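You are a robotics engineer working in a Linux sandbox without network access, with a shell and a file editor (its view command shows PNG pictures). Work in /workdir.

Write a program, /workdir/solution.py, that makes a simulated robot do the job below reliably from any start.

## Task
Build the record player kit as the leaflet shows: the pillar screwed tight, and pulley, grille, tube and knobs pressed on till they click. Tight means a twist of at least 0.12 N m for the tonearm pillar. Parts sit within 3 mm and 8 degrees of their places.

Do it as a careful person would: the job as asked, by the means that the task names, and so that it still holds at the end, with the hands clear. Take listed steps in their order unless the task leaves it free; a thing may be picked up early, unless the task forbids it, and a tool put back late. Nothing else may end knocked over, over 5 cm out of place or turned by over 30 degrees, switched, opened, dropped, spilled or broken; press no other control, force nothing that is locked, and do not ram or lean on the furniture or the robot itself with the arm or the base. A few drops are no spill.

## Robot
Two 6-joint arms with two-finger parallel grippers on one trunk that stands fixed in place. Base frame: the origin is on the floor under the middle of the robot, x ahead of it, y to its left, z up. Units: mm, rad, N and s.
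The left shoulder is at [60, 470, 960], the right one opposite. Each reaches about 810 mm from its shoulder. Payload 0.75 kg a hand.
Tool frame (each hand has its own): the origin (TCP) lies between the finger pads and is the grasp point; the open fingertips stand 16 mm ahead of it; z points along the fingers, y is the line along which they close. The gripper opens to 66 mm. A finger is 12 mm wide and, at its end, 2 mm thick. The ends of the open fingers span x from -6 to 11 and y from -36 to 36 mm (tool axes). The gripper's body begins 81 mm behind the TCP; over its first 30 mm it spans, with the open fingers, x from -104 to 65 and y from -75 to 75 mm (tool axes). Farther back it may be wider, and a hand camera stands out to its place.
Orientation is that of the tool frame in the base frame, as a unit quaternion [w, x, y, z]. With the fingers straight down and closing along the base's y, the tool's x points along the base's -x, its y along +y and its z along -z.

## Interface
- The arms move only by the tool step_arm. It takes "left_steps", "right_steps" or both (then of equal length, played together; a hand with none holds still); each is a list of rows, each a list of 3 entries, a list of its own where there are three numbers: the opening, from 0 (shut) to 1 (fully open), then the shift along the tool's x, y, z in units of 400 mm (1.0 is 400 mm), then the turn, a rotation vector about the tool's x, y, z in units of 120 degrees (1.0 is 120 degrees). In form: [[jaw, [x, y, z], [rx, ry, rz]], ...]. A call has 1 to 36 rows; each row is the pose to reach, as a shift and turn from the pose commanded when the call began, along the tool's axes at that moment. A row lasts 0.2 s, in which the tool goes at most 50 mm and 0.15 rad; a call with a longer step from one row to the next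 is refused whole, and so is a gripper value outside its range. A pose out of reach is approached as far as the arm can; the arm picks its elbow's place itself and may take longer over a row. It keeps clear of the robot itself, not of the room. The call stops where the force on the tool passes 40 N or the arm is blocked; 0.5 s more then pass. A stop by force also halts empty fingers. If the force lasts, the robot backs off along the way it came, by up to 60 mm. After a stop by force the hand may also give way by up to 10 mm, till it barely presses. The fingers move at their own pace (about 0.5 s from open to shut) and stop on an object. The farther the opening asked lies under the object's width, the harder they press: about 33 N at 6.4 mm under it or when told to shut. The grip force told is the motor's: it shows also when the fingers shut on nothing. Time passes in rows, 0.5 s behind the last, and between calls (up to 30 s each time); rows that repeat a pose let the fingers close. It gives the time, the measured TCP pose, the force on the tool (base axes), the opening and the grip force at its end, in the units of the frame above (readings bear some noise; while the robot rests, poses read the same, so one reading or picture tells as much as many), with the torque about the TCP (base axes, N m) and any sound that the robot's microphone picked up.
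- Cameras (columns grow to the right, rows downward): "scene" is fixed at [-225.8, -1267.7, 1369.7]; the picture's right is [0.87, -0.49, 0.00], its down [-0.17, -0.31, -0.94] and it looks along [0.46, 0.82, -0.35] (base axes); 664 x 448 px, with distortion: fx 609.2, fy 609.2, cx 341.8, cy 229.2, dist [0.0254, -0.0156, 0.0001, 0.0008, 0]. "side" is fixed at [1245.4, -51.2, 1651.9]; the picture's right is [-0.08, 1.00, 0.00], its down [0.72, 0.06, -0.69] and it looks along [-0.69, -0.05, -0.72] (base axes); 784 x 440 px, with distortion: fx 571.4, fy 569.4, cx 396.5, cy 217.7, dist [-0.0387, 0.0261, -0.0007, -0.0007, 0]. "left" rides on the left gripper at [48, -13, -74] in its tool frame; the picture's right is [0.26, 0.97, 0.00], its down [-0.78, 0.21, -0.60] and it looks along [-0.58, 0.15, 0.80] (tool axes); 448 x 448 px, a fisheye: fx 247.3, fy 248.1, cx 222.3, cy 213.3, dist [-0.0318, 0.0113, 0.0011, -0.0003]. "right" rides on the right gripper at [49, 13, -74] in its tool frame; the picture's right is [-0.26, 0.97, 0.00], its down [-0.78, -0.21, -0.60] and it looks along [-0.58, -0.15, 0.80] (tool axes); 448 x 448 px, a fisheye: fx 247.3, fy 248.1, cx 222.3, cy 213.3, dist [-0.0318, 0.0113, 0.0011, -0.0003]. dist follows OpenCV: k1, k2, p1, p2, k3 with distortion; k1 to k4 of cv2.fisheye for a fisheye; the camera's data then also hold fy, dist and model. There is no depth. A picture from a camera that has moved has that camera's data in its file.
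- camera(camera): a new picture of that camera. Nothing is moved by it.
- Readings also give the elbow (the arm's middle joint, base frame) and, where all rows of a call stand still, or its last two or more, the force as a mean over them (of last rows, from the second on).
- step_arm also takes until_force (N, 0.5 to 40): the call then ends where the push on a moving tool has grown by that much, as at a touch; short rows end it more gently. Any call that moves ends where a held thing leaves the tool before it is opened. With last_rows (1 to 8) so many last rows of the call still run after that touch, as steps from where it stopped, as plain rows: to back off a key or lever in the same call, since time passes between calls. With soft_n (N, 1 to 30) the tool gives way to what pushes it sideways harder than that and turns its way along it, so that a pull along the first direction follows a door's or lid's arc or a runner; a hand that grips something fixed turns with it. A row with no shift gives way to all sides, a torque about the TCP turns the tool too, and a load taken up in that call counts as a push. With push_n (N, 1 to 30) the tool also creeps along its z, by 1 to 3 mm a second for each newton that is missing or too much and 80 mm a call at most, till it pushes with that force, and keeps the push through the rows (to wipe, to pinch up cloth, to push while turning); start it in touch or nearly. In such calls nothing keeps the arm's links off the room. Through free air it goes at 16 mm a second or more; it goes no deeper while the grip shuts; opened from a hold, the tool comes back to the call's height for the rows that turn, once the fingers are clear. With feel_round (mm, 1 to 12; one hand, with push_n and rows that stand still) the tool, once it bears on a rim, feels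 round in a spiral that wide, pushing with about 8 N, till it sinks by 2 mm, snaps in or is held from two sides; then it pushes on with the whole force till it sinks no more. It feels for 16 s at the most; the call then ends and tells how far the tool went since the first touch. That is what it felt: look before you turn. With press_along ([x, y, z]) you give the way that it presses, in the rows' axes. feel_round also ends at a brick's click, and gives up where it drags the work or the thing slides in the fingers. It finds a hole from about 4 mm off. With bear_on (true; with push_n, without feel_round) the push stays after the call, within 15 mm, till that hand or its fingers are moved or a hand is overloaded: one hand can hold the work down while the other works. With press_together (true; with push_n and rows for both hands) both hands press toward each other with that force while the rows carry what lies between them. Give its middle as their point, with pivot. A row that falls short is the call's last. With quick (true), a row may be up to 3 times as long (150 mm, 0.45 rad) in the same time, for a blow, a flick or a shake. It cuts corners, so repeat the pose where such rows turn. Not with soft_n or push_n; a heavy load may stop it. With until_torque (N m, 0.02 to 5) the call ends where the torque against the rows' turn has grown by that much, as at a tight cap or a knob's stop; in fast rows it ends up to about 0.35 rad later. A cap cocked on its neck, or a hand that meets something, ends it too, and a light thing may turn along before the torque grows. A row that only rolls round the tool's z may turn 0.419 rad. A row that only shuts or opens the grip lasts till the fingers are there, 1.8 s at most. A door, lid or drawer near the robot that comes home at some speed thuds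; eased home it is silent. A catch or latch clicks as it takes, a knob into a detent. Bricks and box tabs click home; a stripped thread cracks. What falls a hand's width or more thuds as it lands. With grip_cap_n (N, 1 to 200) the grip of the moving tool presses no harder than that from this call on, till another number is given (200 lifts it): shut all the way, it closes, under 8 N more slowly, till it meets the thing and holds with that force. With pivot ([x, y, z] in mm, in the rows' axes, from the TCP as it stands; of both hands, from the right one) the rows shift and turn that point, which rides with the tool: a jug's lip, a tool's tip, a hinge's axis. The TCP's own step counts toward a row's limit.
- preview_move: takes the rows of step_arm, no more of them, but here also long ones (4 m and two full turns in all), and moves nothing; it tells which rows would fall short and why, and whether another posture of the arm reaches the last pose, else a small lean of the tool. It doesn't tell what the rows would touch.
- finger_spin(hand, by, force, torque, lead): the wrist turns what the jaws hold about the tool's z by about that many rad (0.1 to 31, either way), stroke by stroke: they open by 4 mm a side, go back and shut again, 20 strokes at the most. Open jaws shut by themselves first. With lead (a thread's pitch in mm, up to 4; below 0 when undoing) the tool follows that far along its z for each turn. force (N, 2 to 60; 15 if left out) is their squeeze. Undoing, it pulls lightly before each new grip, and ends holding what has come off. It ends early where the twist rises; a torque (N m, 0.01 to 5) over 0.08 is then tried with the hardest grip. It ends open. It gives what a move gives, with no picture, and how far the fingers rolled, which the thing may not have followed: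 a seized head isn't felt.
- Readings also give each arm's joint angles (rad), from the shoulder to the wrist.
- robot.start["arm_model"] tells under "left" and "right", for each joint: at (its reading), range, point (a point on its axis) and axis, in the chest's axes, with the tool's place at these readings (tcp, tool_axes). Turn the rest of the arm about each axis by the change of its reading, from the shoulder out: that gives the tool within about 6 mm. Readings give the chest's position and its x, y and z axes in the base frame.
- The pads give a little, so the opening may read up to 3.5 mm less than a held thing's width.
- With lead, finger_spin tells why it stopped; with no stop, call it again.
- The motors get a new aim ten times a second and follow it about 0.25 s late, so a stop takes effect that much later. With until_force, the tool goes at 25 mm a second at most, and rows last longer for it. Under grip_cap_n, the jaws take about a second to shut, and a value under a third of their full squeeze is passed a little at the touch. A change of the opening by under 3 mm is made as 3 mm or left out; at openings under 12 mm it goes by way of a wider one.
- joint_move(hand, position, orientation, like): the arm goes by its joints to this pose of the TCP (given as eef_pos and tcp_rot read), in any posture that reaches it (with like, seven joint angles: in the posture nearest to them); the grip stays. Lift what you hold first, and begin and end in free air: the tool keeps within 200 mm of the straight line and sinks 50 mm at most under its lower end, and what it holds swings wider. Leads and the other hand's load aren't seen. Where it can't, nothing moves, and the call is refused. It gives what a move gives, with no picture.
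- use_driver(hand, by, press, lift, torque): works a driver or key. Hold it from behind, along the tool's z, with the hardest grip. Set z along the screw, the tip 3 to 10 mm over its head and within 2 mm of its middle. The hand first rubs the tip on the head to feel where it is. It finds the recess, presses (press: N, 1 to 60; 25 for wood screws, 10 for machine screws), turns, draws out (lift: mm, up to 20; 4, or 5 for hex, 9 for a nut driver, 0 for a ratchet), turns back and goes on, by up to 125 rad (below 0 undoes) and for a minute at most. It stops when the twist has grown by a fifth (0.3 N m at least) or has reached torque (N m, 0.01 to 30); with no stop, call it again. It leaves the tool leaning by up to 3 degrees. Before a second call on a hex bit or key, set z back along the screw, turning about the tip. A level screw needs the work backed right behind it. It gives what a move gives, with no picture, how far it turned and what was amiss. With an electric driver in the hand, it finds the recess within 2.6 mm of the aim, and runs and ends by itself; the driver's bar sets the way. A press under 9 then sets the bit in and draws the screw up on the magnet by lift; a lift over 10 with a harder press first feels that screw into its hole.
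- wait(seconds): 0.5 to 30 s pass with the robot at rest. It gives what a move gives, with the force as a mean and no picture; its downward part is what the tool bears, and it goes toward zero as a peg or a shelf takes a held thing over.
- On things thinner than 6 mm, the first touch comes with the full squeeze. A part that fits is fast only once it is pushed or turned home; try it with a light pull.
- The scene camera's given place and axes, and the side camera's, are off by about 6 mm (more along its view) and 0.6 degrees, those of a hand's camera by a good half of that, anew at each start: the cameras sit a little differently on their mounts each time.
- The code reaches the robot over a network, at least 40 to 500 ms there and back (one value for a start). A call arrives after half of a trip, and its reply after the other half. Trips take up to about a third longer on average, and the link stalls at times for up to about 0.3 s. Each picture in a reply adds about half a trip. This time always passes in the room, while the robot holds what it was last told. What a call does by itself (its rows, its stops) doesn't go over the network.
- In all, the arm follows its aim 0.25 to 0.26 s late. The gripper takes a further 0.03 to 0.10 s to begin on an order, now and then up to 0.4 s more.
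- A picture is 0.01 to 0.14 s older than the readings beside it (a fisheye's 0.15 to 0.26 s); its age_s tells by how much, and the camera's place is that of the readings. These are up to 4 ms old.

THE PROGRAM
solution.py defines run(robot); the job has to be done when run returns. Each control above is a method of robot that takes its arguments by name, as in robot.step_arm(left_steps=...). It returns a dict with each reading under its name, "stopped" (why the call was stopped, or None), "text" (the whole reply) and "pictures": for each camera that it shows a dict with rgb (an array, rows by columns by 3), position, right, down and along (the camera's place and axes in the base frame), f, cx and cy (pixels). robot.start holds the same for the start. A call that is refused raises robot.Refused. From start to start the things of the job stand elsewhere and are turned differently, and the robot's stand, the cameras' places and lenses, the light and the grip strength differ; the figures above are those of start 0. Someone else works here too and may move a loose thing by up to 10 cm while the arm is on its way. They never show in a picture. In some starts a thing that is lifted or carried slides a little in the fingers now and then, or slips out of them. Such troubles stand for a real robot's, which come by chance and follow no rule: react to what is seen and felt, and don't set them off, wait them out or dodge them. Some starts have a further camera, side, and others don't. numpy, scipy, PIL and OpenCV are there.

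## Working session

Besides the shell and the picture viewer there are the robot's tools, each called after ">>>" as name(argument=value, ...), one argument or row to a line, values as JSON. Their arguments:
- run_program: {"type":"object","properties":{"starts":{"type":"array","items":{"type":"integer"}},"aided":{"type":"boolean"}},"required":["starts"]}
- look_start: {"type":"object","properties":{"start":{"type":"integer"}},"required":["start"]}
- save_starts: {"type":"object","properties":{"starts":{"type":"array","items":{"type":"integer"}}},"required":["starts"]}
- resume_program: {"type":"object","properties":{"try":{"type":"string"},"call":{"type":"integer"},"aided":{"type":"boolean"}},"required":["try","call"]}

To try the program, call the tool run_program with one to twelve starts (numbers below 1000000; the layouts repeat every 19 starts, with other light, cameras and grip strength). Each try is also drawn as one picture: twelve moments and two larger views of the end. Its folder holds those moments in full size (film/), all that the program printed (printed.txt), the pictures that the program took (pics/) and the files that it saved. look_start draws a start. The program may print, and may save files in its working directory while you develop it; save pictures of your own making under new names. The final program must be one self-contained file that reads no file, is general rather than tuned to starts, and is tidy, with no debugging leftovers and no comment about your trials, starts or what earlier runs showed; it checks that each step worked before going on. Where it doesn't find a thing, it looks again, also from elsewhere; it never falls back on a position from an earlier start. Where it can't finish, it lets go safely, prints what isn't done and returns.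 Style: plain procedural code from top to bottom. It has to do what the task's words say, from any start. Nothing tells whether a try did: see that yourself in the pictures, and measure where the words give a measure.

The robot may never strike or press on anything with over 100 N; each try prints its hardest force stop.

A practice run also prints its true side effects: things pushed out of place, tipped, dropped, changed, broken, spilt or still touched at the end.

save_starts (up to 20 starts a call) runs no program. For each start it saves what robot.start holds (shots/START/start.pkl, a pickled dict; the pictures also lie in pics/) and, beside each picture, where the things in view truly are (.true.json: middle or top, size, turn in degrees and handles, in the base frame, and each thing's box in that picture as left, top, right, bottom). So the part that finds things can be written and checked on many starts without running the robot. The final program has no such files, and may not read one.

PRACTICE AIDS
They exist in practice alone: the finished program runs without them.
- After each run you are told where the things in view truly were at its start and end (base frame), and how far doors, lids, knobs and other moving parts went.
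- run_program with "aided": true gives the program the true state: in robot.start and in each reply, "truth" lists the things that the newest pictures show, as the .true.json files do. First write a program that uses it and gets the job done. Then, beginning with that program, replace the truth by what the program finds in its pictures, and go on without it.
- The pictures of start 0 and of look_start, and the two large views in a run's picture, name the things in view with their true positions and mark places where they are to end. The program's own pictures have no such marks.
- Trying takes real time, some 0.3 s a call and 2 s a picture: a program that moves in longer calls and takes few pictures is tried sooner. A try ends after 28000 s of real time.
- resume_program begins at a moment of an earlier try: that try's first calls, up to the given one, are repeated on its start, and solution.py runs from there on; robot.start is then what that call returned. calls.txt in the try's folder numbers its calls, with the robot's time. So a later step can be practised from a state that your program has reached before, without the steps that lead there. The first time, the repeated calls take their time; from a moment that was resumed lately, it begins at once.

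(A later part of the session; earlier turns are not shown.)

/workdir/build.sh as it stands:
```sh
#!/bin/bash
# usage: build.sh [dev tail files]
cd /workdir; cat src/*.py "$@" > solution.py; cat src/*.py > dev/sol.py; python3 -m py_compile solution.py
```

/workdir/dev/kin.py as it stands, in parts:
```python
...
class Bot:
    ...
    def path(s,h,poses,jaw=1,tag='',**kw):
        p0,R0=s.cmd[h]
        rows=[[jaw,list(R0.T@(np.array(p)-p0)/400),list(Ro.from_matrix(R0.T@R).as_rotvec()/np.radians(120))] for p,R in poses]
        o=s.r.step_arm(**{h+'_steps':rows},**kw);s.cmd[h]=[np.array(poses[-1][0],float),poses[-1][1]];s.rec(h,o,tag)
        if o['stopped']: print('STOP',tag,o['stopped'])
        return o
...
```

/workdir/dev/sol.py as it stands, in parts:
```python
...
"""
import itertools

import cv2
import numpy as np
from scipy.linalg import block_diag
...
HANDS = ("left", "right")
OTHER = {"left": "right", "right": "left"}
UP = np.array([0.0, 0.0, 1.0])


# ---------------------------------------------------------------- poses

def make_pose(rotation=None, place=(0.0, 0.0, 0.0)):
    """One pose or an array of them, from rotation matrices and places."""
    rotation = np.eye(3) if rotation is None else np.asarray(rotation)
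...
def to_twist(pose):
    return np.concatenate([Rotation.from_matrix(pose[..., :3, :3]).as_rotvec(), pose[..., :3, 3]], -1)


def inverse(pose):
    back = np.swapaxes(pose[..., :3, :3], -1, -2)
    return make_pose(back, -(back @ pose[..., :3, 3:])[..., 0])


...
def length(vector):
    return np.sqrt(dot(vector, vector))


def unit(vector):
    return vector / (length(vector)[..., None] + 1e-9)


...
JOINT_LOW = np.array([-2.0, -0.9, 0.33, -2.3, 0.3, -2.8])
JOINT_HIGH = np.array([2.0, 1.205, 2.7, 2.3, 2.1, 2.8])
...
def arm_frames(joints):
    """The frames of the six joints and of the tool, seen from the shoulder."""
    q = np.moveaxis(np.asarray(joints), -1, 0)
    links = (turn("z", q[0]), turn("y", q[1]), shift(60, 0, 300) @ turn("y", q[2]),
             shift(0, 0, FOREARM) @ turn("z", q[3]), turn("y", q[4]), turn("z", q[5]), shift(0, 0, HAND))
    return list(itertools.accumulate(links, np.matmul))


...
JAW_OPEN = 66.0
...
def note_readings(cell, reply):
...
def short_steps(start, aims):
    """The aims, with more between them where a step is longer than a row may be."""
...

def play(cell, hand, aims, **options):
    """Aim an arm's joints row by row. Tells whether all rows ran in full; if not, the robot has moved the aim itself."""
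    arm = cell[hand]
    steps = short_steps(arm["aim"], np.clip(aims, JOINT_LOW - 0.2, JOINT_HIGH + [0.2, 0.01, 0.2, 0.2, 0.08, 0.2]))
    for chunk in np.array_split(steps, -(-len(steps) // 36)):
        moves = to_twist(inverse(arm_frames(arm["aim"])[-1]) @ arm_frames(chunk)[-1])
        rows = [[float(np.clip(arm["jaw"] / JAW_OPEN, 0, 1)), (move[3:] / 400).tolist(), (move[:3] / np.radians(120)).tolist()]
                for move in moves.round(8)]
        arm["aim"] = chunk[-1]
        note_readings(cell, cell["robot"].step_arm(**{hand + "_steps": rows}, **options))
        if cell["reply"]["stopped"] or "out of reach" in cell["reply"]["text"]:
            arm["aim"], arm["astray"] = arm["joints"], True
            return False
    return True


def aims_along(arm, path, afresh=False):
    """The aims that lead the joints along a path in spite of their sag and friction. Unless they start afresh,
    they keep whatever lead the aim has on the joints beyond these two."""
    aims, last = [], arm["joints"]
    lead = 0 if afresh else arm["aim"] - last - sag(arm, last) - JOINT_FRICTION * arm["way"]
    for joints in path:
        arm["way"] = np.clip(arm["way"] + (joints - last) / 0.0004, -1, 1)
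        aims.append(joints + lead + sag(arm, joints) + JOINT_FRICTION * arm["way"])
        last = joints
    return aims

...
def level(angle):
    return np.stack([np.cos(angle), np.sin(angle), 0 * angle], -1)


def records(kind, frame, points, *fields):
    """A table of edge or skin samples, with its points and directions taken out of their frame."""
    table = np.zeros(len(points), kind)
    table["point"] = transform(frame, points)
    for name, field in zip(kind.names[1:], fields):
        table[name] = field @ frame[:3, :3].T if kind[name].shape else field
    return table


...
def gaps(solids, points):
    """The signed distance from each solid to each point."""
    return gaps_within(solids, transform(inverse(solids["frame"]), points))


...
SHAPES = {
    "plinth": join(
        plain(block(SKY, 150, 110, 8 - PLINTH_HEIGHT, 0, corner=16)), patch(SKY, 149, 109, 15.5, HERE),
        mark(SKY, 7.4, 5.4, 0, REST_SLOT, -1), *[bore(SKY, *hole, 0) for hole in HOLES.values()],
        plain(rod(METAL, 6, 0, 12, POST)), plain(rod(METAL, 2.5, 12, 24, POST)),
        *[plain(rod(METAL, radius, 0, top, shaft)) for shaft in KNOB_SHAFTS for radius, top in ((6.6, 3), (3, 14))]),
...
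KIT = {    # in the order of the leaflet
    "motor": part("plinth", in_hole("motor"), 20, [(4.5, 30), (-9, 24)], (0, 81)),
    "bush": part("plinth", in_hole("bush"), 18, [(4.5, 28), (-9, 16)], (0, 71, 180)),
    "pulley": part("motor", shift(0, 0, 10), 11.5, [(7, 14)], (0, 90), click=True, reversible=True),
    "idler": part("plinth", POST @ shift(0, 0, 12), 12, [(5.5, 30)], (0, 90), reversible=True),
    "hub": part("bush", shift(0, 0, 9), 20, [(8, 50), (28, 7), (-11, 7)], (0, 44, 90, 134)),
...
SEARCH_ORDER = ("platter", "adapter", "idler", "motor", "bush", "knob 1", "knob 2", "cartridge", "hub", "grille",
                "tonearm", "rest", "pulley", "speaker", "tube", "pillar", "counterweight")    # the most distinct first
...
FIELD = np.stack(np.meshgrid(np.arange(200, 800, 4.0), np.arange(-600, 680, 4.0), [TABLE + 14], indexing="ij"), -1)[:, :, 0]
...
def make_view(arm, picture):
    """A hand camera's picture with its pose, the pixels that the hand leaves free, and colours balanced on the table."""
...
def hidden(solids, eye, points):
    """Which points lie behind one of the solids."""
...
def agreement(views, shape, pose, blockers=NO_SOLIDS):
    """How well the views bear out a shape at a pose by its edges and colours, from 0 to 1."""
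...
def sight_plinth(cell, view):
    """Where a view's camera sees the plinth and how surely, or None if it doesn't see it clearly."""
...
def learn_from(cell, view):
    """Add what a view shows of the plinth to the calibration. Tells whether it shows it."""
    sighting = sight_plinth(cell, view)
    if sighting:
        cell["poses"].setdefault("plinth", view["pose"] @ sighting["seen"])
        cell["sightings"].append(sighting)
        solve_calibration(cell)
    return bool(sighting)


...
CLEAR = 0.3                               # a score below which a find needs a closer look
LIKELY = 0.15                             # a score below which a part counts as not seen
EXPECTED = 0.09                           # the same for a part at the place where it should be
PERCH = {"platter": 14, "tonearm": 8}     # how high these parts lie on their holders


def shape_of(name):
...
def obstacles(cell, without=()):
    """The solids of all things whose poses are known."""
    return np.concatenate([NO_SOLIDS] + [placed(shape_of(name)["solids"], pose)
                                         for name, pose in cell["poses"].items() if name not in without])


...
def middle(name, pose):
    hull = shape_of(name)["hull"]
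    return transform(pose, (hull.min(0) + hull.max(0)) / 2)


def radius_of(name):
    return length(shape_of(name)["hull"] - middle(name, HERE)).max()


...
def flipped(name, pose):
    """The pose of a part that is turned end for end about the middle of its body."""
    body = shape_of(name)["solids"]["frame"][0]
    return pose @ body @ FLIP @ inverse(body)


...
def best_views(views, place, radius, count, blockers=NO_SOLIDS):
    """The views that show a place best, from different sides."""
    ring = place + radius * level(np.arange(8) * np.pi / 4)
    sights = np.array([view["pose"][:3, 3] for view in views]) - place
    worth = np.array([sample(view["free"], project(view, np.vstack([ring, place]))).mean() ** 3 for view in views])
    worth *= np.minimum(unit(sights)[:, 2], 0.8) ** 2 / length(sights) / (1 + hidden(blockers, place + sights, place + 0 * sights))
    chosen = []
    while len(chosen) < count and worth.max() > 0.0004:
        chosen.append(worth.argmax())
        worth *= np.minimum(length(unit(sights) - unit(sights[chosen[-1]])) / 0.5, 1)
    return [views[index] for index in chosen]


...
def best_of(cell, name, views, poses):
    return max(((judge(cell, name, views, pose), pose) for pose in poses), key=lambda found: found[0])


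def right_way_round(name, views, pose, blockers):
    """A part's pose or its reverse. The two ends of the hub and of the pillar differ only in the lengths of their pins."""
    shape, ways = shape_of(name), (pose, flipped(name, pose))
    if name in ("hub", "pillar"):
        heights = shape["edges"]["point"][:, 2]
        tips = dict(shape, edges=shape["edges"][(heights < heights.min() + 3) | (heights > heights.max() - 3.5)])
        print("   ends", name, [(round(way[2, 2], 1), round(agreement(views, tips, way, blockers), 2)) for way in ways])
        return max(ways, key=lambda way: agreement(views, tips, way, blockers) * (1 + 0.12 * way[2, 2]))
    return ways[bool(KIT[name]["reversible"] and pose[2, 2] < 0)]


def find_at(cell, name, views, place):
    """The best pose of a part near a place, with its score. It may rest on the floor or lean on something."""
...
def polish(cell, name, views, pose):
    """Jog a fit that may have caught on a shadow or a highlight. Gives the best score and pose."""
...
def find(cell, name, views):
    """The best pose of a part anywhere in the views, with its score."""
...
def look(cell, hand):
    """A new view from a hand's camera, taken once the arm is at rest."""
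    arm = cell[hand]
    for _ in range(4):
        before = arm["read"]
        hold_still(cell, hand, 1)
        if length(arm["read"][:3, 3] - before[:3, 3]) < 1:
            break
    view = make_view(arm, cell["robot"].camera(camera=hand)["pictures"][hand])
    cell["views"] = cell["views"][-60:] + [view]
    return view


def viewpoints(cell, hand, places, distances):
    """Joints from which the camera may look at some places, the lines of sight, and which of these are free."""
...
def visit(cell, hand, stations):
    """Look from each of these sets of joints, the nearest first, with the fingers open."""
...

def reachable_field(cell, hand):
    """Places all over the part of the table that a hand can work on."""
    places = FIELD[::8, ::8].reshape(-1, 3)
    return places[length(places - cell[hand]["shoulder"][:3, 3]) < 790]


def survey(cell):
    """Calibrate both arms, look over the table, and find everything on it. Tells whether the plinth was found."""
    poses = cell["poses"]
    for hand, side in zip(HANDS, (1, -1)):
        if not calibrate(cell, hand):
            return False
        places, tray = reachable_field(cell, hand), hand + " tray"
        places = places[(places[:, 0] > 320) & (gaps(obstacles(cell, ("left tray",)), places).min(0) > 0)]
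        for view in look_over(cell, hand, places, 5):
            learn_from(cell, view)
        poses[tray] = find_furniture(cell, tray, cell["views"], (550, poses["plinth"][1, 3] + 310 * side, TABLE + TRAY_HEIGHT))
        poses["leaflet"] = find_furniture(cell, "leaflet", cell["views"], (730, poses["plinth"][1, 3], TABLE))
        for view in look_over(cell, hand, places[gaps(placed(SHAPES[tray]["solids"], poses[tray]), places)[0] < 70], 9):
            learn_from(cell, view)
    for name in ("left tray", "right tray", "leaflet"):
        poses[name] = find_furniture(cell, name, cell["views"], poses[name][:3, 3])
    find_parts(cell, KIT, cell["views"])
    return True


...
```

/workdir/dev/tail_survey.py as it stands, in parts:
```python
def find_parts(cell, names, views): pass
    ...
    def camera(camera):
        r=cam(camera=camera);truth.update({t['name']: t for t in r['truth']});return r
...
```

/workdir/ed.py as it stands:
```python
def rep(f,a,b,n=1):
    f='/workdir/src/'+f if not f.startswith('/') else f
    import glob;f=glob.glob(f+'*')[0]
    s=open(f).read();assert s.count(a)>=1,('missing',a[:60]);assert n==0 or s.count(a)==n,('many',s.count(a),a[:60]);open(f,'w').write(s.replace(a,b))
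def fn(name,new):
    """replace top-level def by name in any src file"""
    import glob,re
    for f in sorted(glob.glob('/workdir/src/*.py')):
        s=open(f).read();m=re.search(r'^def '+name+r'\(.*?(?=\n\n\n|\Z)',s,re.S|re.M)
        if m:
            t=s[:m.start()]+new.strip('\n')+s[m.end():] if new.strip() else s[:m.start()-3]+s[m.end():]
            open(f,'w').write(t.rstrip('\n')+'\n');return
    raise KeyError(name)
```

```bash
cd /workdir && cat src/70_handling.py
```

```text
# ---------------------------------------------------------------- keeping track of the work

def assembly(cell, without=None):
    """The shape of the plinth with the parts on it."""
    return join(SHAPES["plinth"], *[moved(shape_of(name), place) for name, place in cell["fitted"].items() if name != without])


def forget(cell, name):
    cell["poses"].pop(name, None)
    cell["fitted"].pop(name, None)


def set_plinth(cell, pose):
    plinth = on_table(*pose[:2, 3], heading(pose[:3, 0]))
    cell["poses"].update({name: plinth @ place for name, place in cell["fitted"].items()}, plinth=plinth)


def held_solids(arm):
    return placed(shape_of(arm["held"])["solids"], arm["tool"] @ arm["held pose"]) if arm["held"] else NO_SOLIDS


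def track_plinth(cell, view):
    """The pose in which a view shows the plinth, which may have been moved, or None if it doesn't show it."""
    shape, blockers = assembly(cell), np.concatenate([held_solids(cell[view["hand"]]), SHAPES["robot"]["solids"]])
    best, seen = LIKELY, None
    for guess in plinth_guesses(cell, view):
        pose = refine([view], shape, guess, stiffness([0.004, 0.004, 0.05], [10, 10, 2]), blockers, (14, 8, 5, 3, 2, 1.5))[0]
        score = agreement([view], shape, pose, blockers)
        if score > best:
            best, seen = 1.15 * score, pose
        if score > SURE:
            break
    if seen is not None:
        set_plinth(cell, seen)
    return seen


# ---------------------------------------------------------------- sliding the plinth

PLINTH_DRAG = 11.0


def slide_plinth(cell):
    """Draw the empty plinth into easy reach by the web between two of its holes."""
    poses = cell["poses"]
    hand, hold, stands = plan_slide(cell)
    arm = cell[hand]
    arm["jaw"] = 53
    travel(cell, hand, joints_for(arm, offset(poses["plinth"] @ hold, 60 * UP)))
    seen = track_plinth(cell, look(cell, hand))
    reach_in(cell, hand, seen @ hold)
    hold = inverse(poses["plinth"]) @ arm["tool"]
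    for start, end in zip(stands, stands[1:]):
        way = end[:3, 3] - start[:3, 3]
        set_push(cell, hand, PLINTH_DRAG * unit(way) + 2 * UP)
        for stand in np.linspace(start, end, int(length(way) / 35) + 2)[1:]:
            glide(cell, hand, stand @ hold, 15)
    set_push(cell, hand, 0 * UP)
    set_plinth(cell, arm["tool"] @ inverse(hold))
    set_jaw(cell, hand, 53)
    back_off(cell, hand, 70)
    track_plinth(cell, look(cell, hand))


# ---------------------------------------------------------------- handling parts

CLOSE_UP = (12, 8, 5, 3, 2)    # how far from their expected places the edges of a near part are sought, in pixels
CHAMFER = 0.6                  # how far off the outline of a near part may seem for the light on its chamfers


def set_jaw(cell, hand, opening):
    cell[hand]["jaw"] = opening
    hold_still(cell, hand, 2)


def set_push(cell, hand, push):
    """Let the tool push with this force from where it is."""
    arm = cell[hand]
    arm["push"], arm["way"] = push, np.zeros(6)
    return play(cell, hand, np.linspace(arm["aim"], arm["joints"] + sag(arm, arm["joints"]), 3)[1:])


def reach_in(cell, hand, tool):
    """Bring the tool to a pose along its fingers, and shut them."""
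    glide(cell, hand, tool @ shift(0, 0, -24), afresh=True)
    steer(cell, hand, tool, PINCH, tool[:3, 2], 5, 4.5)
    set_jaw(cell, hand, 0)


def back_off(cell, hand, distance):
    arm = cell[hand]
    glide(cell, hand, arm["tool"] @ shift(0, 0, -distance), 15)
    if arm["astray"]:
        jump(cell, hand, arm["joints"])


def pick_up(cell, name, plan):
    """Look closely at a part and take it as planned. Tells whether it is in the hand."""
    hand, shape, expected = plan["hand"], shape_of(name), cell["poses"][name]
    arm = cell[hand]
    arm["jaw"] = JAW_OPEN
    travel(cell, hand, joints_for(arm, plan["tool"] @ shift(0, 0, -STANDOFF)))
    view = look(cell, hand)
    others = near(obstacles(cell, (name, *TRAYS)), middle(name, expected), 120)
    seen = refine([view], shape, expected, gliding(name, expected, 0.008, 1.5), others, CLOSE_UP, CHAMFER)[0]
    forget(cell, name)
    if agreement([view], shape, seen, others) < EXPECTED:
        return False
    arm["jaw"] = plan["width"] + SPARE
    reach_in(cell, hand, seen @ inverse(expected) @ plan["tool"])
    arm["held"], arm["held pose"], arm["grip"] = name, inverse(plan["hold"]), plan["width"]
    glide(cell, hand, offset(arm["tool"], 40 * UP), 12, afresh=True)
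    return holding(arm)


def holding(arm):
    """Whether the fingers still stand as far apart as the part in them is wide."""
    return -4.5 < arm["width"] - arm["grip"] < 3


def let_go(cell, hand):
    arm = cell[hand]
    set_jaw(cell, hand, arm["width"] + SPARE + 1)
    arm["held"] = None
    back_off(cell, hand, STANDOFF)


def sight_held(cell, view):
    """Correct where the held part lies in the hand; the tilt of a short part shows only from its side.
    Tells whether the part is still there."""
    arm = cell[view["hand"]]
    shape, pose = shape_of(arm["held"]), arm["held pose"]
    pinch = shift(*-PINCH) @ pose
    lever = np.kron(np.eye(2), pinch[:3, :3])
    lever[3:, :3] = np.cross(pinch[:3, 3], pinch[:3, :3].T).T
    broadside = length(np.cross(unit(arm["mount"][:3, 3] - PINCH), pose[:3, 2]))
    swing = 0.01 + 0.1 * broadside ** 4 + 0.03 * (radius_of(arm["held"]) > 28)
    trust = lever.T @ stiffness([0.004, swing, 0.004], [1.5, 0.4, 1.5]) @ lever
    seen = refine([view], shape, view["tool"] @ pose, trust, NO_SOLIDS, CLOSE_UP, CHAMFER)[0]
    arm["held pose"] = inverse(view["tool"]) @ seen
    print("   held score %.2f" % agreement([view], shape, seen))
    return holding(arm)


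def put_down(cell, hand, pose):
    """Lay the held part on the table."""
    arm = cell[hand]
    name = arm["held"]
    travel(cell, hand, joints_for(arm, offset(pose @ inverse(arm["held pose"]), 40 * UP)))
    sight_held(cell, look(cell, hand))
    tool = pose @ inverse(arm["held pose"])
    glide(cell, hand, offset(tool, 20 * UP), 14, afresh=True)
    steer(cell, hand, offset(tool, -4 * UP), PINCH, -UP, 3.5, 2.5)
    let_go(cell, hand)
    cell["poses"][name] = pose


def peek_pose(cell, hand, tool, spot):
    """The tool pose nearest to a given one from which the camera sees a spot past the fingers and the held part."""
    arm = cell[hand]
    view = dict(arm["open view"], joints=arm["joints"], width=arm["width"])
    place_view(arm, view)
    ring = spot + 14 * level(np.arange(8) * np.pi / 4)
    tools = offset(tool, (np.arange(0, 110, 10)[:, None, None] * level(np.arange(16) * np.pi / 8)).reshape(-1, 3))
    tools = tools[within_limits(joints_for(arm, tools)) & (clearance(obstacles(cell), tools, carried_points(arm), 12) > 10)]
    for peek in tools:
        points = transform(arm["tool"] @ inverse(peek), ring)
        if sample(view["free"], project(view, points)).all() and not hidden(held_solids(arm), view["pose"][:3, 3], points).any():
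            return peek
    return tool


# ---------------------------------------------------------------- fitting parts

TIGHT = 0.21    # N m as read: the twist that is asked for and the wrist's own friction


def lead_in(cell, hand, goal, axis):
    """Edge the held part toward its goal, and feel round for the way in where it bears on a rim. Tells whether it went in."""
    arm, kit = cell[hand], KIT[cell[hand]["held"]]
    depth, point, tool = kit["depth"], arm["held pose"][:3, 3], goal @ inverse(arm["held pose"])
    short = depth - 5.5 + steer(cell, hand, offset(tool, (5.5 - depth) * axis), point, axis, 1.8, 2.5)
    print("entry", transform(arm["tool"], point) - goal[:3, 3] + depth * axis, cell["reply"][hand + "_ft_force"])
    sunk = 0.0
    if short > depth - 4.8:
        hold_still(cell, hand, 2, push_n=4, feel_round=4, press_along=(axis @ arm["read"][:3, :3]).tolist())
        jump(cell, hand, arm["joints"])
        sunk = short - (goal[:3, 3] - transform(arm["tool"], point)) @ axis
        print("felt", transform(arm["tool"], point) - goal[:3, 3] + depth * axis, cell["reply"][hand + "_ft_force"])
        if short - sunk > depth - (4 if sunk < 2 else 1.5):
            return False
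    beyond = -1 if kit["parent"] == "tonearm" else 3
    short = steer(cell, hand, offset(arm["tool"], (short - sunk + beyond) * axis), point, axis, 3.5, 5) - beyond
    print("left", transform(arm["tool"], point) - goal[:3, 3], cell["reply"][hand + "_ft_force"])
    return axis[2] < -0.5 or short < 6


def approach(cell, hand, tool):
    """Go to a place above a tool pose on the plinth and look. Gives that pose as this hand must take it."""
    arm, hold = cell[hand], inverse(cell["poses"]["plinth"]) @ tool
    arm["jaw"] = JAW_OPEN
    travel(cell, hand, joints_for(arm, offset(tool, STANDOFF * UP)))
    plinth = track_plinth(cell, look(cell, hand))
    return tool if plinth is None else plinth @ hold


def pressing_costs(cell, hand, name, opening):
    """Tool poses that set the fingertips on top of a part, and their costs."""
    body = placed(shape_of(name)["solids"], cell["poses"][name])[-1 if name == "tube" else 0]
    spot = body["frame"][:3, 3] + body["frame"][:3, 2] * np.sign(body["frame"][2, 2]) * body["half"][2]
    bearings, leans, spins = np.reshape(np.meshgrid(spaced(0, 2 * np.pi, 0.3), np.arange(0, 0.9, 0.12), np.arange(4) * np.pi / 2), (3, -1))
    tools = tool_pose(spot, bearings, leans, spins) @ shift(*-FINGERTIP)
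    return tools, (awkwardness(cell, hand, tools, np.array([opening]), (name,)) + joints_for(cell[hand], tools)[:, 1] + 3 * leans ** 2
                   + opening * np.abs(tools[:, 2, 1]) / 2 + 3 * np.abs(tools[:, :2, 0] @ body["frame"][:2, 2]))


def touch(cell, hand, tool, opening):
    """Lower the fingertips onto a part on the plinth."""
    tool = approach(cell, hand, tool)
    set_jaw(cell, hand, opening)
    glide(cell, hand, offset(tool, 15 * UP), afresh=True)
    steer(cell, hand, offset(tool, -10 * UP), FINGERTIP, -UP, 3.5, 4)


def hold_down(cell, hand, tool):
    """Let the other hand bear on the tonearm's hub, so that this one can press at a tool pose without tipping the tonearm."""
    helper = OTHER[hand]
    tools, costs = pressing_costs(cell, helper, "tonearm", 0)
    busy = np.concatenate([placed(SHAPES["hand"]["solids"], offset(tool, rise * UP)) for rise in (0, 50)])
    touch(cell, helper, tools[(costs + (50 - clearance(busy, tools, hand_points(JAW_OPEN), 50)) ** 2 / 300).argmin()], 0)
    set_push(cell, helper, -20 * UP)
    cell["poses"]["hand"], cell[helper]["parked"] = cell[helper]["tool"], True


def ease_off(cell):
    """Take back each hand that presses on something."""
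    cell["poses"].pop("hand", None)
    for hand in sorted(HANDS, key=lambda hand: cell[hand]["parked"]):
        if cell[hand]["push"].any():
            set_push(cell, hand, 0 * UP)
            back_off(cell, hand, STANDOFF)
            cell[hand]["parked"] = False


def press(cell, name):
    """Press with the fingertips on a part that stands in its seat, harder and harder till it clicks."""
    opening = 0 if KIT[name]["click"] else min(1.1 * shape_of(name)["solids"]["half"][0, 0], 24)
    hands = [hand for hand in HANDS if not cell[hand]["push"].any()]
    tools, costs = map(np.array, zip(*[pressing_costs(cell, hand, name, opening) for hand in hands]))
    side, best = np.unravel_index(costs.argmin(), costs.shape)
    hand, arm, tool = hands[side], cell[hands[side]], tools[side, best]
    if name == "cartridge" and len(hands) == 2:
        hold_down(cell, hand, tool)
    clicks, lowest = cell["clicks"], transform(tool, FINGERTIP)[2] - seat_error(cell, name)[1] - 6
    touch(cell, hand, tool, opening)
    for force in range(12, 56, 4):
        going = set_push(cell, hand, -force * UP)
        if not going or cell["clicks"] > clicks or arm["load"] > 31 or transform(arm["tool"], FINGERTIP)[2] < lowest:
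            break
    print("pressed", force, transform(arm["tool"], FINGERTIP) - transform(tool, FINGERTIP), cell["reply"][hand + "_ft_force"])
    cell["fast"][name] |= cell["clicks"] > clicks
    ease_off(cell)


def roll(cell, hand, angle):
    """Turn the tool about its fingers. Gives the twist that it then meets."""
    arm = cell[hand]
    play(cell, hand, np.linspace(arm["aim"], arm["aim"] + angle * np.eye(6)[5], int(abs(angle) / 0.4) + 2)[1:])
    return arm["twist"]


def screw_tight(cell, name):
    """Take a part that stands in its threaded hole from straight above, and turn it stroke by stroke. It is run down
    in a light grip, which slips harmlessly, and tried in a hard one. It is tight when it resists twice in a row."""
    grip, width = KIT[name]["grips"][0]
    tool = tool_pose((seat_of(cell, name) @ grip)[:3, 3] + 3 * UP)
    hand = nearest_hand(cell, tool[:3, 3])
    arm, twists = cell[hand], [0, 0]
    tool = approach(cell, hand, tool @ turn("z", -2.6 - joints_for(arm, tool)[5]))
    if tool is None:
        return
    while len(twists) < 10 and min(twists[-2:]) < TIGHT:
        arm["jaw"] = width + SPARE
        hold_still(cell, hand, 2, grip_cap_n=18)
        roll(cell, hand, -2.8 - arm["joints"][5])
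        reach_in(cell, hand, tool)
        roll(cell, hand, 4.7)
        hold_still(cell, hand, 2, grip_cap_n=200)
        tries = [roll(cell, hand, 0.06) for _ in range(6) if arm["twist"] < 0.45]
        twists.append(np.median(tries[-3:] + [arm["twist"]]))
        print(tries, to_twist(inverse(tool) @ arm["tool"])[3:])
    cell["fast"][name] = min(twists[-2:]) >= TIGHT
    let_go(cell, hand)


def sight_seat(cell, view, plinth):
    """Where a view shows the held part's seat, given where it shows the plinth. The tonearm swings, so it is fitted anew."""
    arm = cell[view["hand"]]
    kit = KIT[arm["held"]]
    parent = plinth @ cell["fitted"].get(kit["parent"], HERE)
    if kit["parent"] == "tonearm":
        parent = refine([view], SHAPES["tonearm"], parent, stiffness([0.002, 0.01, 0.04], [1, 1, 0.2]), held_solids(arm), CLOSE_UP)[0]
        cell["fitted"]["tonearm"] = inverse(plinth) @ parent
    return parent @ kit["seat"]


def put_in(cell, hand, pose):
    """Lead the held part into its seat, trying round it if need be, and let go. Tells whether it went in."""
    arm = cell[hand]
    name, clicks = arm["held"], cell["clicks"]
    kit, seat = KIT[name], seat_of(cell, name)
    spin = inverse(seat) @ pose
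    far, close = shift(0, 0, kit["depth"] + np.array([28, 11])) @ spin
    travel(cell, hand, joints_for(arm, peek_pose(cell, hand, seat @ far @ inverse(arm["held pose"]), seat[:3, 3])))
    view = look(cell, hand)
    plinth = track_plinth(cell, view)
    if plinth is None or not sight_held(cell, view):
        return False
    seat = sight_seat(cell, view, plinth)
    travel(cell, hand, joints_for(arm, seat @ far @ inverse(arm["held pose"])))
    for attempt in range(4):
        glide(cell, hand, seat @ close @ inverse(arm["held pose"]), 14, afresh=True)
        view = look(cell, hand)
        if not sight_held(cell, view):
            return False
        plinth = refine([view], assembly(cell), plinth, stiffness(0.002, 0.6), held_solids(arm))[0]
        seat = sight_seat(cell, view, plinth)
        if lead_in(cell, hand, seat @ shift(*1.2 * np.sqrt(attempt) * level(2.4 * attempt)) @ spin, -seat[:3, 2]):
            cell["fast"][name] = cell["clicks"] > clicks if kit["click"] else name != "pillar"
            let_go(cell, hand)
            cell["fitted"][name] = inverse(plinth) @ seat @ spin
            set_plinth(cell, plinth)
            return True
        glide(cell, hand, seat @ far @ inverse(arm["held pose"]), 14, afresh=True)
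    return False


def nearest_hand(cell, place):
    return min(HANDS, key=lambda hand: length(place - cell[hand]["shoulder"][:3, 3]))


def inspect(cell, name):
    """Look at a part on the plinth from several sides and note its pose, or forget it if the part isn't there."""
    shape, poses, views = shape_of(name), cell["poses"], []
    centre = middle(name, poses[name])
    hand = next((hand for hand in HANDS if not cell[hand]["parked"]), nearest_hand(cell, centre))
    for view in look_over(cell, hand, centre + radius_of(name) * level(np.arange(6.0)), 3, 1.0):
        plinth = track_plinth(cell, view)
        if plinth is not None:
            views.append(dict(view, pose=inverse(plinth) @ view["pose"]))
    others, outward = assembly(cell, name)["solids"], (inverse(poses["plinth"]) @ seat_of(cell, name))[:3, 2]
    place = offset(cell["fitted"][name], -seat_error(cell, name)[1] * outward)
    fits = [refine(views, shape, offset(place, proud * outward), stiffness(0.04, 2), others, slack=0.3)[0]
            for proud in np.arange(0, KIT[name]["depth"] + 3, 4) if views]
    scores = [agreement(views, shape, fit, others) for fit in fits]
    forget(cell, name)
    if max(scores, default=0) > EXPECTED:
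        cell["fitted"][name] = fits[np.argmax(scores)]
        set_plinth(cell, poses["plinth"])
    return len(views), max(scores, default=0)


def seat_error(cell, name):
    """How far a part lies beside its seat and stands out of it, and how much it leans."""
    pose = inverse(seat_of(cell, name)) @ cell["poses"][name]
    miss = middle(name, pose) - middle(name, HERE)
    return length(miss[:2]), miss[2], np.arccos(min(abs(pose[2, 2]) if KIT[name]["reversible"] else pose[2, 2], 1))


def install(cell, name):
    poses, kit = cell["poses"], KIT[name]
    last, pressed = poses.get(name, poses["plinth"])[:3, 3], 0
    for _ in range(8):
        if name not in poses:
            return False
            look_again(cell, [name], last[None], 130)
            continue
        last = poses[name][:3, 3]
        if name in cell["fitted"]:
            aside, proud, lean = seat_error(cell, name)
            if cell["fast"][name] and np.hypot(aside, proud) < (2.8 if pressed else 2) and lean < 0.1:
                if kit["round"]:
                    cell["fitted"][name] = inverse(poses["plinth"]) @ seat_of(cell, name)
                set_plinth(cell, poses["plinth"])
                return True
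            if pressed < 2 and name != "counterweight" and aside < 6 and proud < kit["depth"] - 1.5 and lean < 0.3:
                (screw_tight if name == "pillar" else press)(cell, name)
                inspect(cell, name)
                pressed += 1
                continue
            return False
        plan = plan_pick(cell, name)
        hand = plan["hand"]
        if not pick_up(cell, name, plan):
            if cell[hand]["held"]:
                let_go(cell, hand)
            continue
        pose, final = plan_put(cell, hand, plan["stops"])
        if not final:
            put_down(cell, hand, pose)
            continue
        if name == "cartridge":
            hold_down(cell, hand, pose @ inverse(cell[hand]["held pose"]))
        if put_in(cell, hand, pose):
            if name == "cartridge":
                press(cell, name)
            inspect(cell, name)
        else:
            return False
    return False
```

```bash
cd /workdir; ls runs | tail -20; cat dev/t3.py dev/t11.py dev/dv.py dev/sv.py; df -h /workdir | tail -1; du -sh runs dev
```

```text
014_start2
015_start0
015_start2
016_start2
017_start0
017_start2
018_start0
019_start0
020_start0
021_start0
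022_start0
023_start0
024_start0
025_start0
026_start0
027_start0
028_start0
029_start0
030_start0
031_start0
from dv import *
import hooks
ORDER=SEARCH_ORDER
TN={'speaker':'small speaker','tonearm':'tonearm','motor':'small motor','tube':'amplifier tube'}
def truth_of(T,n):
    r=[t for t in T if (t['name']==TN[n] if n in TN else n.split()[0] in t['name'])];return r[-1] if r and 'knob' not in n else None
if __name__=='__main__':
  ims=[];sol.print=lambda *a:0
  for s in map(int,sys.argv[1:]):
    cell=hooks.load(f'/workdir/dev/cell{s}.pkl');cell['fitted']={};V=cell['views'];o=[];t0=time.time()
    cell['poses']=P={k:v for k,v in pickle.load(open(f'found{s}.pkl','rb')).items() if k not in KIT}
    tp=truth_of(cell['truth'],'plinth');W=shift(*tp['centre'][:2],780)@turn('z',np.radians(tp['yaw']))@inverse(P['plinth'])
    for n in ORDER:
        c,p=find(cell,n,V);tr=truth_of(cell['truth'],n);txt='%02d'%(c*100)
        if p is None: o.append(n+' NONE');continue
        if c<CLEAR or n in('hub','pillar','tonearm'): c,p=polish(cell,n,best_views(V,middle(n,p),radius_of(n),5,obstacles(cell)),p);txt+='>%02d'%(c*100)
        else: p=right_way_round(n,[],p,NO_SOLIDS)
        P[n]=p;m=middle(n,p);e=length(transform(W,m)-tr['centre']) if tr else 0;tilt=np.degrees(np.arccos(np.clip(p[2,2],-1,1)))
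        bad=tr and (e>14 or (n!='counterweight' and abs(tilt-tr['tilt'])>8 and not (KIT[n]['reversible'] and abs(180-tilt-tr['tilt'])<8)))
        if bad and n=='hub': P[n]=flipped(n,p)
        o.append(txt+('!%s e%.0f t%.0f/%d'%(n,e,tilt,tr['tilt']) if bad else ''))
    print(s,'%.0fs'%(time.time()-t0),' '.join(o),flush=True);pickle.dump(P,open(f'/workdir/dev/found{s}.pkl','wb'))
# plan all picks offline
from dv import *
for s in map(int,sys.argv[1:]):
    cell=pickle.load(open(f'cell{s}.pkl','rb'));cell['views']=[];cell['poses']=P=pickle.load(open(f'found{s}.pkl','rb'));t0=time.time()
    h,H,w=plan_slide(cell);o=["slide %s %s %s %s"%(h,w[0][:2,3].round(),w[-1][:2,3].round(),np.degrees(np.arcsin(H[2,:2])).round())]
    if len(w): P['plinth']=w[-1]
    for n in KIT:
        if n in P:
            p=plan_pick(cell,n);d=min(length((middle(n,P[n])-cell[h]['shoulder'][:3,3])[:2]) for h in HANDS)
            if p is None: o.append('%s NONE(d%.0f t%.0f)'%(n.upper(),d,np.degrees(np.arccos(P[n][2,2]))))
            elif p['cost']>1.8: o.append('%s %.1f+%.1f p%.0f'%(n,p['pick'],p['left'],np.degrees(np.arccos(-p['hold'][2,2]))))
        else: o.append(n+'?')
        P[n]=seat_of(cell,n)
    print(s,'%.0fs'%(time.time()-t0),'; '.join(o),flush=True)
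import sys,pickle,time,glob
sys.path.insert(0,'/workdir/dev')
from sol import *
import sol
from cam import grid
np.set_printoptions(precision=2,suppress=True,linewidth=200)
def bgr(v): return np.clip(v['rgb'][...,::-1]*300,0,255).astype(np.uint8)
def draw(v,items,scale=1.5,mask=True):
    im=bgr(v)
    if mask: im[cv2.morphologyEx(v['free'],cv2.MORPH_GRADIENT,np.ones((2,2)))>0]=(255,0,255)
    im=cv2.resize(im,None,fx=scale,fy=scale,interpolation=cv2.INTER_CUBIC)
    for shape,pose in items:
        e,c,px,_=in_sight(v,shape,'edges',pose,NO_SOLIDS)
        for p,k in zip((px+.5)*scale-.5,c): cv2.circle(im,(int(p[0]*8),int(p[1]*8)),6,(0,0,255) if k else (0,200,0),-1,cv2.LINE_AA,3)
    return im
def crop(v,shape,pose,n=240,text='',half=None,dots=True):
    H=transform(pose,shape['hull']);P=(H.max(0)+H.min(0))/2;half=half or length(H-P).max()+6
    eye=v['pose'][:3,3];z=unit(P-eye);x=unit(np.cross(v['pose'][:3,1],z));y=np.cross(z,x)
    b,a=(np.mgrid[0:n,0:n]-(n-1)/2)*2*half/n
    m=project(v,P+a[...,None]*x+b[...,None]*y);im=cv2.remap(bgr(v),m,None,cv2.INTER_CUBIC)
    if dots:
        e,c,px,_=in_sight(v,shape,'edges',pose,NO_SOLIDS);q=transform(pose,e['point'])-eye
        uv=np.c_[q@x,q@y]/(q@z)[:,None]*length(P-eye)*n/2/half+(n-1)/2
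        for p,k in zip(uv,c): cv2.circle(im,(int(p[0]*8),int(p[1]*8)),7,(255,0,255) if k else (0,200,0),-1,cv2.LINE_AA,3)
    cv2.putText(im,text,(2,11),0,.4,(0,0,0),3);cv2.putText(im,text,(2,11),0,.4,(255,255,255),1)
    return im
# sv.py run call[r] ... : show logged views with overlays (r: raw); -z zoom on the pinch
from dv import *
import hooks
def get(run,n):
    "the last logged view at or before call n"
    F=glob.glob(f'/workdir/runs/{run}*/v*.pkl' if '_' not in run else f'/workdir/runs/{run.replace("_","_start")}/v*.pkl');N=lambda f:int(f.split('/v')[-1][:-4])
    d=pickle.load(open(max([f for f in F if N(f)<=int(n)],key=N),'rb'));return hooks.unpack_view(d['view']),d['cell'],d['truth']
if __name__=='__main__':
    ims=[];A=[a for a in sys.argv[1:] if a[0]!='-'];run=A[0];z='-z' in sys.argv
    for a in A[1:]:
        if '_' in a: run=a;continue
        v,c,T=get(run,a.rstrip('r'));arm=c[v['hand']]
        items=[(shape_of(n),p) for n,p in c['poses'].items() if n not in('robot','leaflet') and length(p[:3,3]-v['pose'][:3,3])<350]
        if arm['held']: items.append((shape_of(arm['held']),v['tool']@arm['held pose']))
        im=draw(v,[] if a.endswith('r') else items,2.2 if z else 1,False);im=im[150:550,290:690].copy() if z else im[:385].copy()
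        cv2.putText(im,a,(3,14),0,.5,(0,255,255),1);ims.append(im)
    grid(ims,min(4,len(ims)),'/workdir/v/a.png')
/dev/vda        252G  7.3G   74G   9% /
3.1G	runs
2.7G	dev
```

View /workdir/start0/pics/000_side.png

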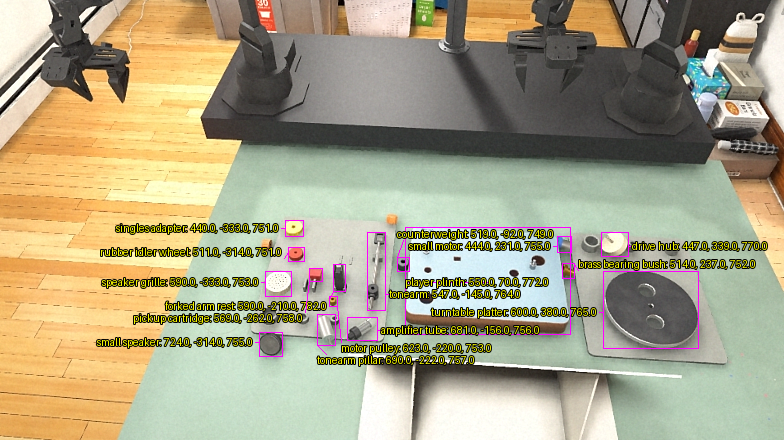

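```bash
cd /workdir && ./build.sh && cd dev && export OMP_NUM_THREADS=1 && (python3 t3.py 0 1 3 4 5 7 > /tmp/t3a.txt 2>&1 & python3 t3.py 11 12 14 16 18 > /tmp/t3b.txt 2>&1; wait); cat /tmp/t3a.txt /tmp/t3b.txt
```

```text
0 61s 48 40 68 25>27 30 47 48 52 42>42 36 39>37 51 42 39 37 23>21 33
1 55s 53 53 66 33 68 56 53 41 40>40 51 36>36 50 43 58 41 21>21 42
3 61s 51 55 63 30 49 55 51 50 40>40 44 37>36 55 63 47 37 29>27 31
4 52s 51 55 65 38 53 48 55 53 41>42 34 35>36 50 48 62 38 18>17 36
5 59s 55 50 64 32 55 52 57 52 42>42 55 39>34 52 37 64 39 27>27 38
7 56s 50 44 58 35 53 59 47 34 52>51 44 37>35 45 50 59 36 25>25 41
11 62s 48 56 64 31 57 55 55 50 34>35 45 38>35 55 48 63 39 21>20 47
12 69s 49 43 66 32 56 47 43 40 38>36!hub e4 t136/44 38 37>35 47 45 61 40 20>26 52
14 58s 54 50 74 35 41 53 59 46 46>45 51 40>38 55 34 19>27 37 18>19 42
16 51s 47 51 71 36 62 55 50 54 45>44 53 39>37 55 47 65 42 25>25 45
18 73s 54 47 69 34 38 52 53 46 40>40 44 39>37 44 54 64 40 25>23 44
```

```bash
cd /workdir && cp -r src /workdir/dev/src_bak1 && cat > /tmp/e.py <<'EOF'
import sys;sys.path.insert(0,'/workdir')
from ed import *
rep('10','''import itertools

import cv2''','''import itertools
from collections import Counter

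import cv2''')
rep('10','''UP = np.array([0.0, 0.0, 1.0])

''','''UP = np.array([0.0, 0.0, 1.0])


class Setback(Exception):
    """A step did not work out."""

''')
fn('play','''
def play(cell, hand, aims, **options):
    """Aim an arm's joints row by row. Tells whether all rows ran in full; if not, the robot has moved the aim itself."""
    arm = cell[hand]
    steps = short_steps(arm["aim"], np.clip(aims, JOINT_LOW - 0.2, JOINT_HIGH + [0.2, 0.01, 0.2, 0.2, 0.08, 0.2]))
    for chunk in np.array_split(steps, -(-len(steps) // 36)):
        moves = to_twist(inverse(arm_frames(arm["aim"])[-1]) @ arm_frames(chunk)[-1])
        rows = [[float(np.clip(arm["jaw"] / JAW_OPEN, 0, 1)), (move[3:] / 400).tolist(), (move[:3] / np.radians(120)).tolist()]
                for move in moves.round(8)]
        note_readings(cell, cell["robot"].step_arm(**{hand + "_steps": rows}, **options))
        cut_short = bool(cell["reply"]["stopped"]) or "out of reach" in cell["reply"]["text"]
        arm["aim"], arm["astray"] = arm["joints"] if cut_short else chunk[-1], arm["astray"] or cut_short
        check_hold(cell, hand)
        if cut_short:
            return False
    return True


def check_hold(cell, hand):
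    """Make sure that the fingers still stand as far apart as the part in them is wide."""
    arm = cell[hand]
    if arm["held"]:
        cell["last seen"][arm["held"]] = arm["tool"][:3, 3]
        if not -4.5 < arm["width"] - arm["grip"] < 3 or "left the tool" in str(cell["reply"]["stopped"]):
            raise Setback(f"the {arm['held']} is not held as it should be")
''')
rep('20','''def records(kind''','''def ring_round(place, radius):
    return place + radius * level(np.arange(8) * np.pi / 4)


def records(kind''')
rep('45','''    ring = place + radius * level(np.arange(8) * np.pi / 4)
''','')
rep('45','np.vstack([ring, place])','np.vstack([ring_round(place, radius), place])')
fn('look_over','''
def look_over(cell, hand, places, count, sides=ring_round(2 * UP, 1)):
    """Views that together show these places closely and from these sides."""
    joints, sights, free = viewpoints(cell, hand, places, (150, 300))
    solids, centre = obstacles(cell), places.mean(0, keepdims=True)
    screened = hidden(solids[gaps(solids, centre)[:, 0] > 2], centre + sights.mean(1), centre.repeat(len(joints), 0))
    worth = np.maximum(unit(sights) @ unit(sides).T, 0) ** 8 * (free * (200 / length(sights)) ** 2 / (1 + screened[:, None]))[..., None]
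    chosen = []
    for _ in range(min(count, len(joints))):
        way = length(joints[:, None] - np.vstack([cell[hand]["joints"], joints[chosen]])).min(1)
        gain = (np.sqrt(worth + worth[chosen].sum(0)) - np.sqrt(worth[chosen].sum(0))).sum((1, 2))
        chosen.append((gain / (10 + way)).argmax())
    return list(visit(cell, hand, joints[chosen]))
''')
fn('nearest_hand','')
fn('reachable_field','''
def nearest_hand(cell, place):
    return min(HANDS, key=lambda hand: length(place - cell[hand]["shoulder"][:3, 3]))


def reachable_field(cell, hand):
    """Places all over the part of the table that a hand can work on."""
    places = FIELD[::8, ::8].reshape(-1, 3)
    return places[length(places - cell[hand]["shoulder"][:3, 3]) < 790]
''')
rep('50','''    find_parts(cell, KIT, cell["views"])
''','''    views = cell["views"]
    for name in SEARCH_ORDER:
        spot(cell, name, views)
''')
fn('examine','''
def examine(cell, name, pose, views):
    """Look closely at what seems to be a part, and at the hub and the pillar broadside. Gives its score and pose."""
    place = middle(name, pose)
    sides = ring_round(0 * UP, 1) @ pose[:3, :3].T if name in TWO_ENDED else ring_round(1.2 * UP, 1)
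    views = best_views(views, place, radius_of(name), 2) + look_over(cell, nearest_hand(cell, place), ring_round(place, radius_of(name)), 3, sides)
    poses = [pose, find_at(cell, name, views, place)[1]]
    return polish(cell, name, views, best_of(cell, name, views, [pose for pose in poses if pose is not None])[1])
''')
fn('spot','''
def spot(cell, name, views):
    """Note where some views show a part, if they do."""
    score, pose = find(cell, name, views)
    if score > EXPECTED and (score < CLEAR or name in TWO_ENDED):
        score, pose = examine(cell, name, pose, views)
    if score > LIKELY:
        cell["poses"][name] = flipped(name, pose) if KIT[name]["reversible"] and pose[2, 2] < 0 else pose
''')
fn('right_way_round','''
def right_way_round(name, views, pose, blockers):
    """The pose of a part or, if the tips of its pins speak for that, its reverse."""
    if name not in TWO_ENDED:
        return pose
    edges = SHAPES[name]["edges"]
    heights = edges["point"][:, 2]
    tips = dict(SHAPES[name], edges=edges[(heights < heights.min() + 3) | (heights > heights.max() - 3.5)])
    return max(pose, flipped(name, pose), key=lambda way: agreement(views, tips, way, blockers) * (1 + 0.12 * way[2, 2]))
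''')
rep('45','''PERCH = {"platter": 14, "tonearm": 8}     # how high these parts lie on their holders
''','''PERCH = {"platter": 14, "tonearm": 8}     # how high these parts lie on their holders
TWO_ENDED = ("hub", "pillar")             # parts whose two ends differ only in the lengths of their pins
''')
rep('45','LIKELY = 0.15 ','LIKELY = 0.14 ')
rep('50','''    view = make_view(arm, cell["robot"].camera(camera=hand)["pictures"][hand])
    cell["views"] = cell["views"][-60:] + [view]
    return view
''','''    return make_view(arm, cell["robot"].camera(camera=hand)["pictures"][hand])
''')
rep('40','''    sighting = sight_plinth(cell, view)
''','''    cell["views"].append(view)
    sighting = sight_plinth(cell, view)
''')
rep('50','''    views = cell["views"]
    for name in SEARCH_ORDER:
        spot(cell, name, views)
''','''    for name in SEARCH_ORDER:
        spot(cell, name, cell["views"])
    cell["views"].clear()
''')
EOF
python3 /tmp/e.py && ./build.sh && cd dev && export OMP_NUM_THREADS=1 && sed -i "s/cell\['views'\]=\[\];/cell['views']=[];cell['fitted']={};/" t11.py && (python3 t11.py 0 1 2 3 4 5 6 7 8 9 > /tmp/a.txt 2>&1 & python3 t11.py 10 11 12 13 14 15 16 17 18 > /tmp/b.txt 2>&1; wait); cat /tmp/a.txt /tmp/b.txt
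```

```text
0 15s slide left [552.  71.] [296.  64.] [-0.  0.]; pulley 0.8+0.6 p38; pillar 0.7+4.6 p120; counterweight 0.5+3.9 p38; tube 2.2+1.1 p60; speaker 0.5+3.6 p90
1 7s slide left [486. -53.] [296. -64.] [6. 3.]; pulley 0.4+0.8 p30; platter 1.7+0.1 p8; tube 1.7+4.3 p97
2 11s slide left [514.  24.] [344. -80.] [-6. -0.]; pillar 0.0+4.2 p98; tube 0.0+4.5 p90; knob 1 0.5+2.6 p52
3 10s slide left [551. -30.] [308. -48.] [11. 10.]; bush 1.8+5.3 p120; idler 1.0+0.2 p22; platter 1.8+0.1 p8; pillar 2.0+4.3 p97
4 9s slide left [485.   5.] [356. -32.] [-23.   0.]; bush 1.4+5.4 p120; platter 1.6+0.0 p8; tube 1.4+5.4 p128
5 9s slide left [547.  63.] [296.  48.] [-0.  0.]; pulley 4.5+0.8 p30; pillar 1.3+4.3 p112; tube 1.7+1.1 p60
6 11s slide left [484. -28.] [356. -16.] [-40.   3.]; motor 0.2+3.4 p60; pulley 0.3+5.4 p112; tube 1.2+5.7 p75
7 21s slide left [475. -37.] [344. -16.] [-29.   0.]; idler 1.0+0.4 p30; hub 0.2+4.1 p113; pillar 0.1+4.2 p97; cartridge 1.3+6.4 p120; tube 0.1+5.5 p98
8 9s slide left [553. 121.] [296.  96.] [-0.  0.]; motor 0.4+1.3 p60; pulley 0.4+1.3 p38; idler 0.5+0.8 p38; PILLAR NONE(d721 t89); TUBE NONE(d740 t102)
9 17s slide right [532.  67.] [320.  64.] [-23.  -0.]; platter 1.6+0.1 p8; pillar 2.2+4.5 p60; TONEARM NONE(d585 t0); counterweight 1.8+0.6 p68; tube 2.9+4.6 p90; speaker 0.2+3.4 p23; grille 0.2+4.0 p23; knob 1 0.3+3.8 p22; knob 2 0.2+3.5 p23
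10 14s slide right [456. -20.] [356. -96.] [-0.  0.]; bush 1.3+5.2 p120; platter 1.7+0.2 p15; pillar 1.4+4.3 p83; tube 1.8+1.1 p60
11 10s slide left [554.  76.] [296.  48.] [-0.  0.]; platter 1.8+0.0 p8; pillar 4.8+0.8 p52; tube 0.8+4.5 p120
12 11s slide left [555.  16.] [296. -16.] [6. 3.]; motor 1.3+0.0 p0; pillar 0.6+4.2 p105; tube 0.1+4.3 p90
13 12s slide left [552. -18.] [296. -48.] [11.  7.]; platter 1.9+0.1 p8; counterweight 0.9+0.8 p52; CARTRIDGE NONE(d701 t75); tube 1.5+4.2 p83; speaker 0.3+3.5 p83
14 8s slide left [551. -25.] [296. -48.] [11.  7.]; platter 1.6+0.0 p8; tube 0.3+4.3 p105
15 10s slide left [552.  18.] [296.   0.] [6. 3.]; motor 1.0+1.3 p60; pulley 4.2+0.5 p38; platter 1.7+0.0 p8; pillar 0.9+1.1 p60; counterweight 1.2+0.8 p52; tube 0.6+4.5 p120
16 10s slide left [554.  17.] [554.  17.] [-11.  -3.]; pulley 0.6+4.6 p75; idler 0.3+3.2 p0; platter 1.6+0.2 p15; adapter 0.8+0.9 p45; pillar 0.8+1.1 p60; tonearm 0.6+0.5 p38; COUNTERWEIGHT NONE(d713 t89); speaker 1.1+0.7 p38; grille 0.2+1.5 p23
17 13s slide left [555. -34.] [296. -64.] [11. 10.]; motor 0.3+3.8 p83; platter 1.7+0.0 p0; pillar 0.5+3.4 p60; tonearm 0.6+0.0 p0; CARTRIDGE NONE(d676 t73); tube 1.6+4.1 p105
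18 6s slide left [503. -38.] [503. -38.] [46. 10.]; motor 0.0+4.2 p0; bush 1.0+0.8 p45; pulley 1.0+1.0 p45; platter 2.2+0.9 p38; cartridge 1.2+0.6 p38; tube 0.5+1.1 p60
```

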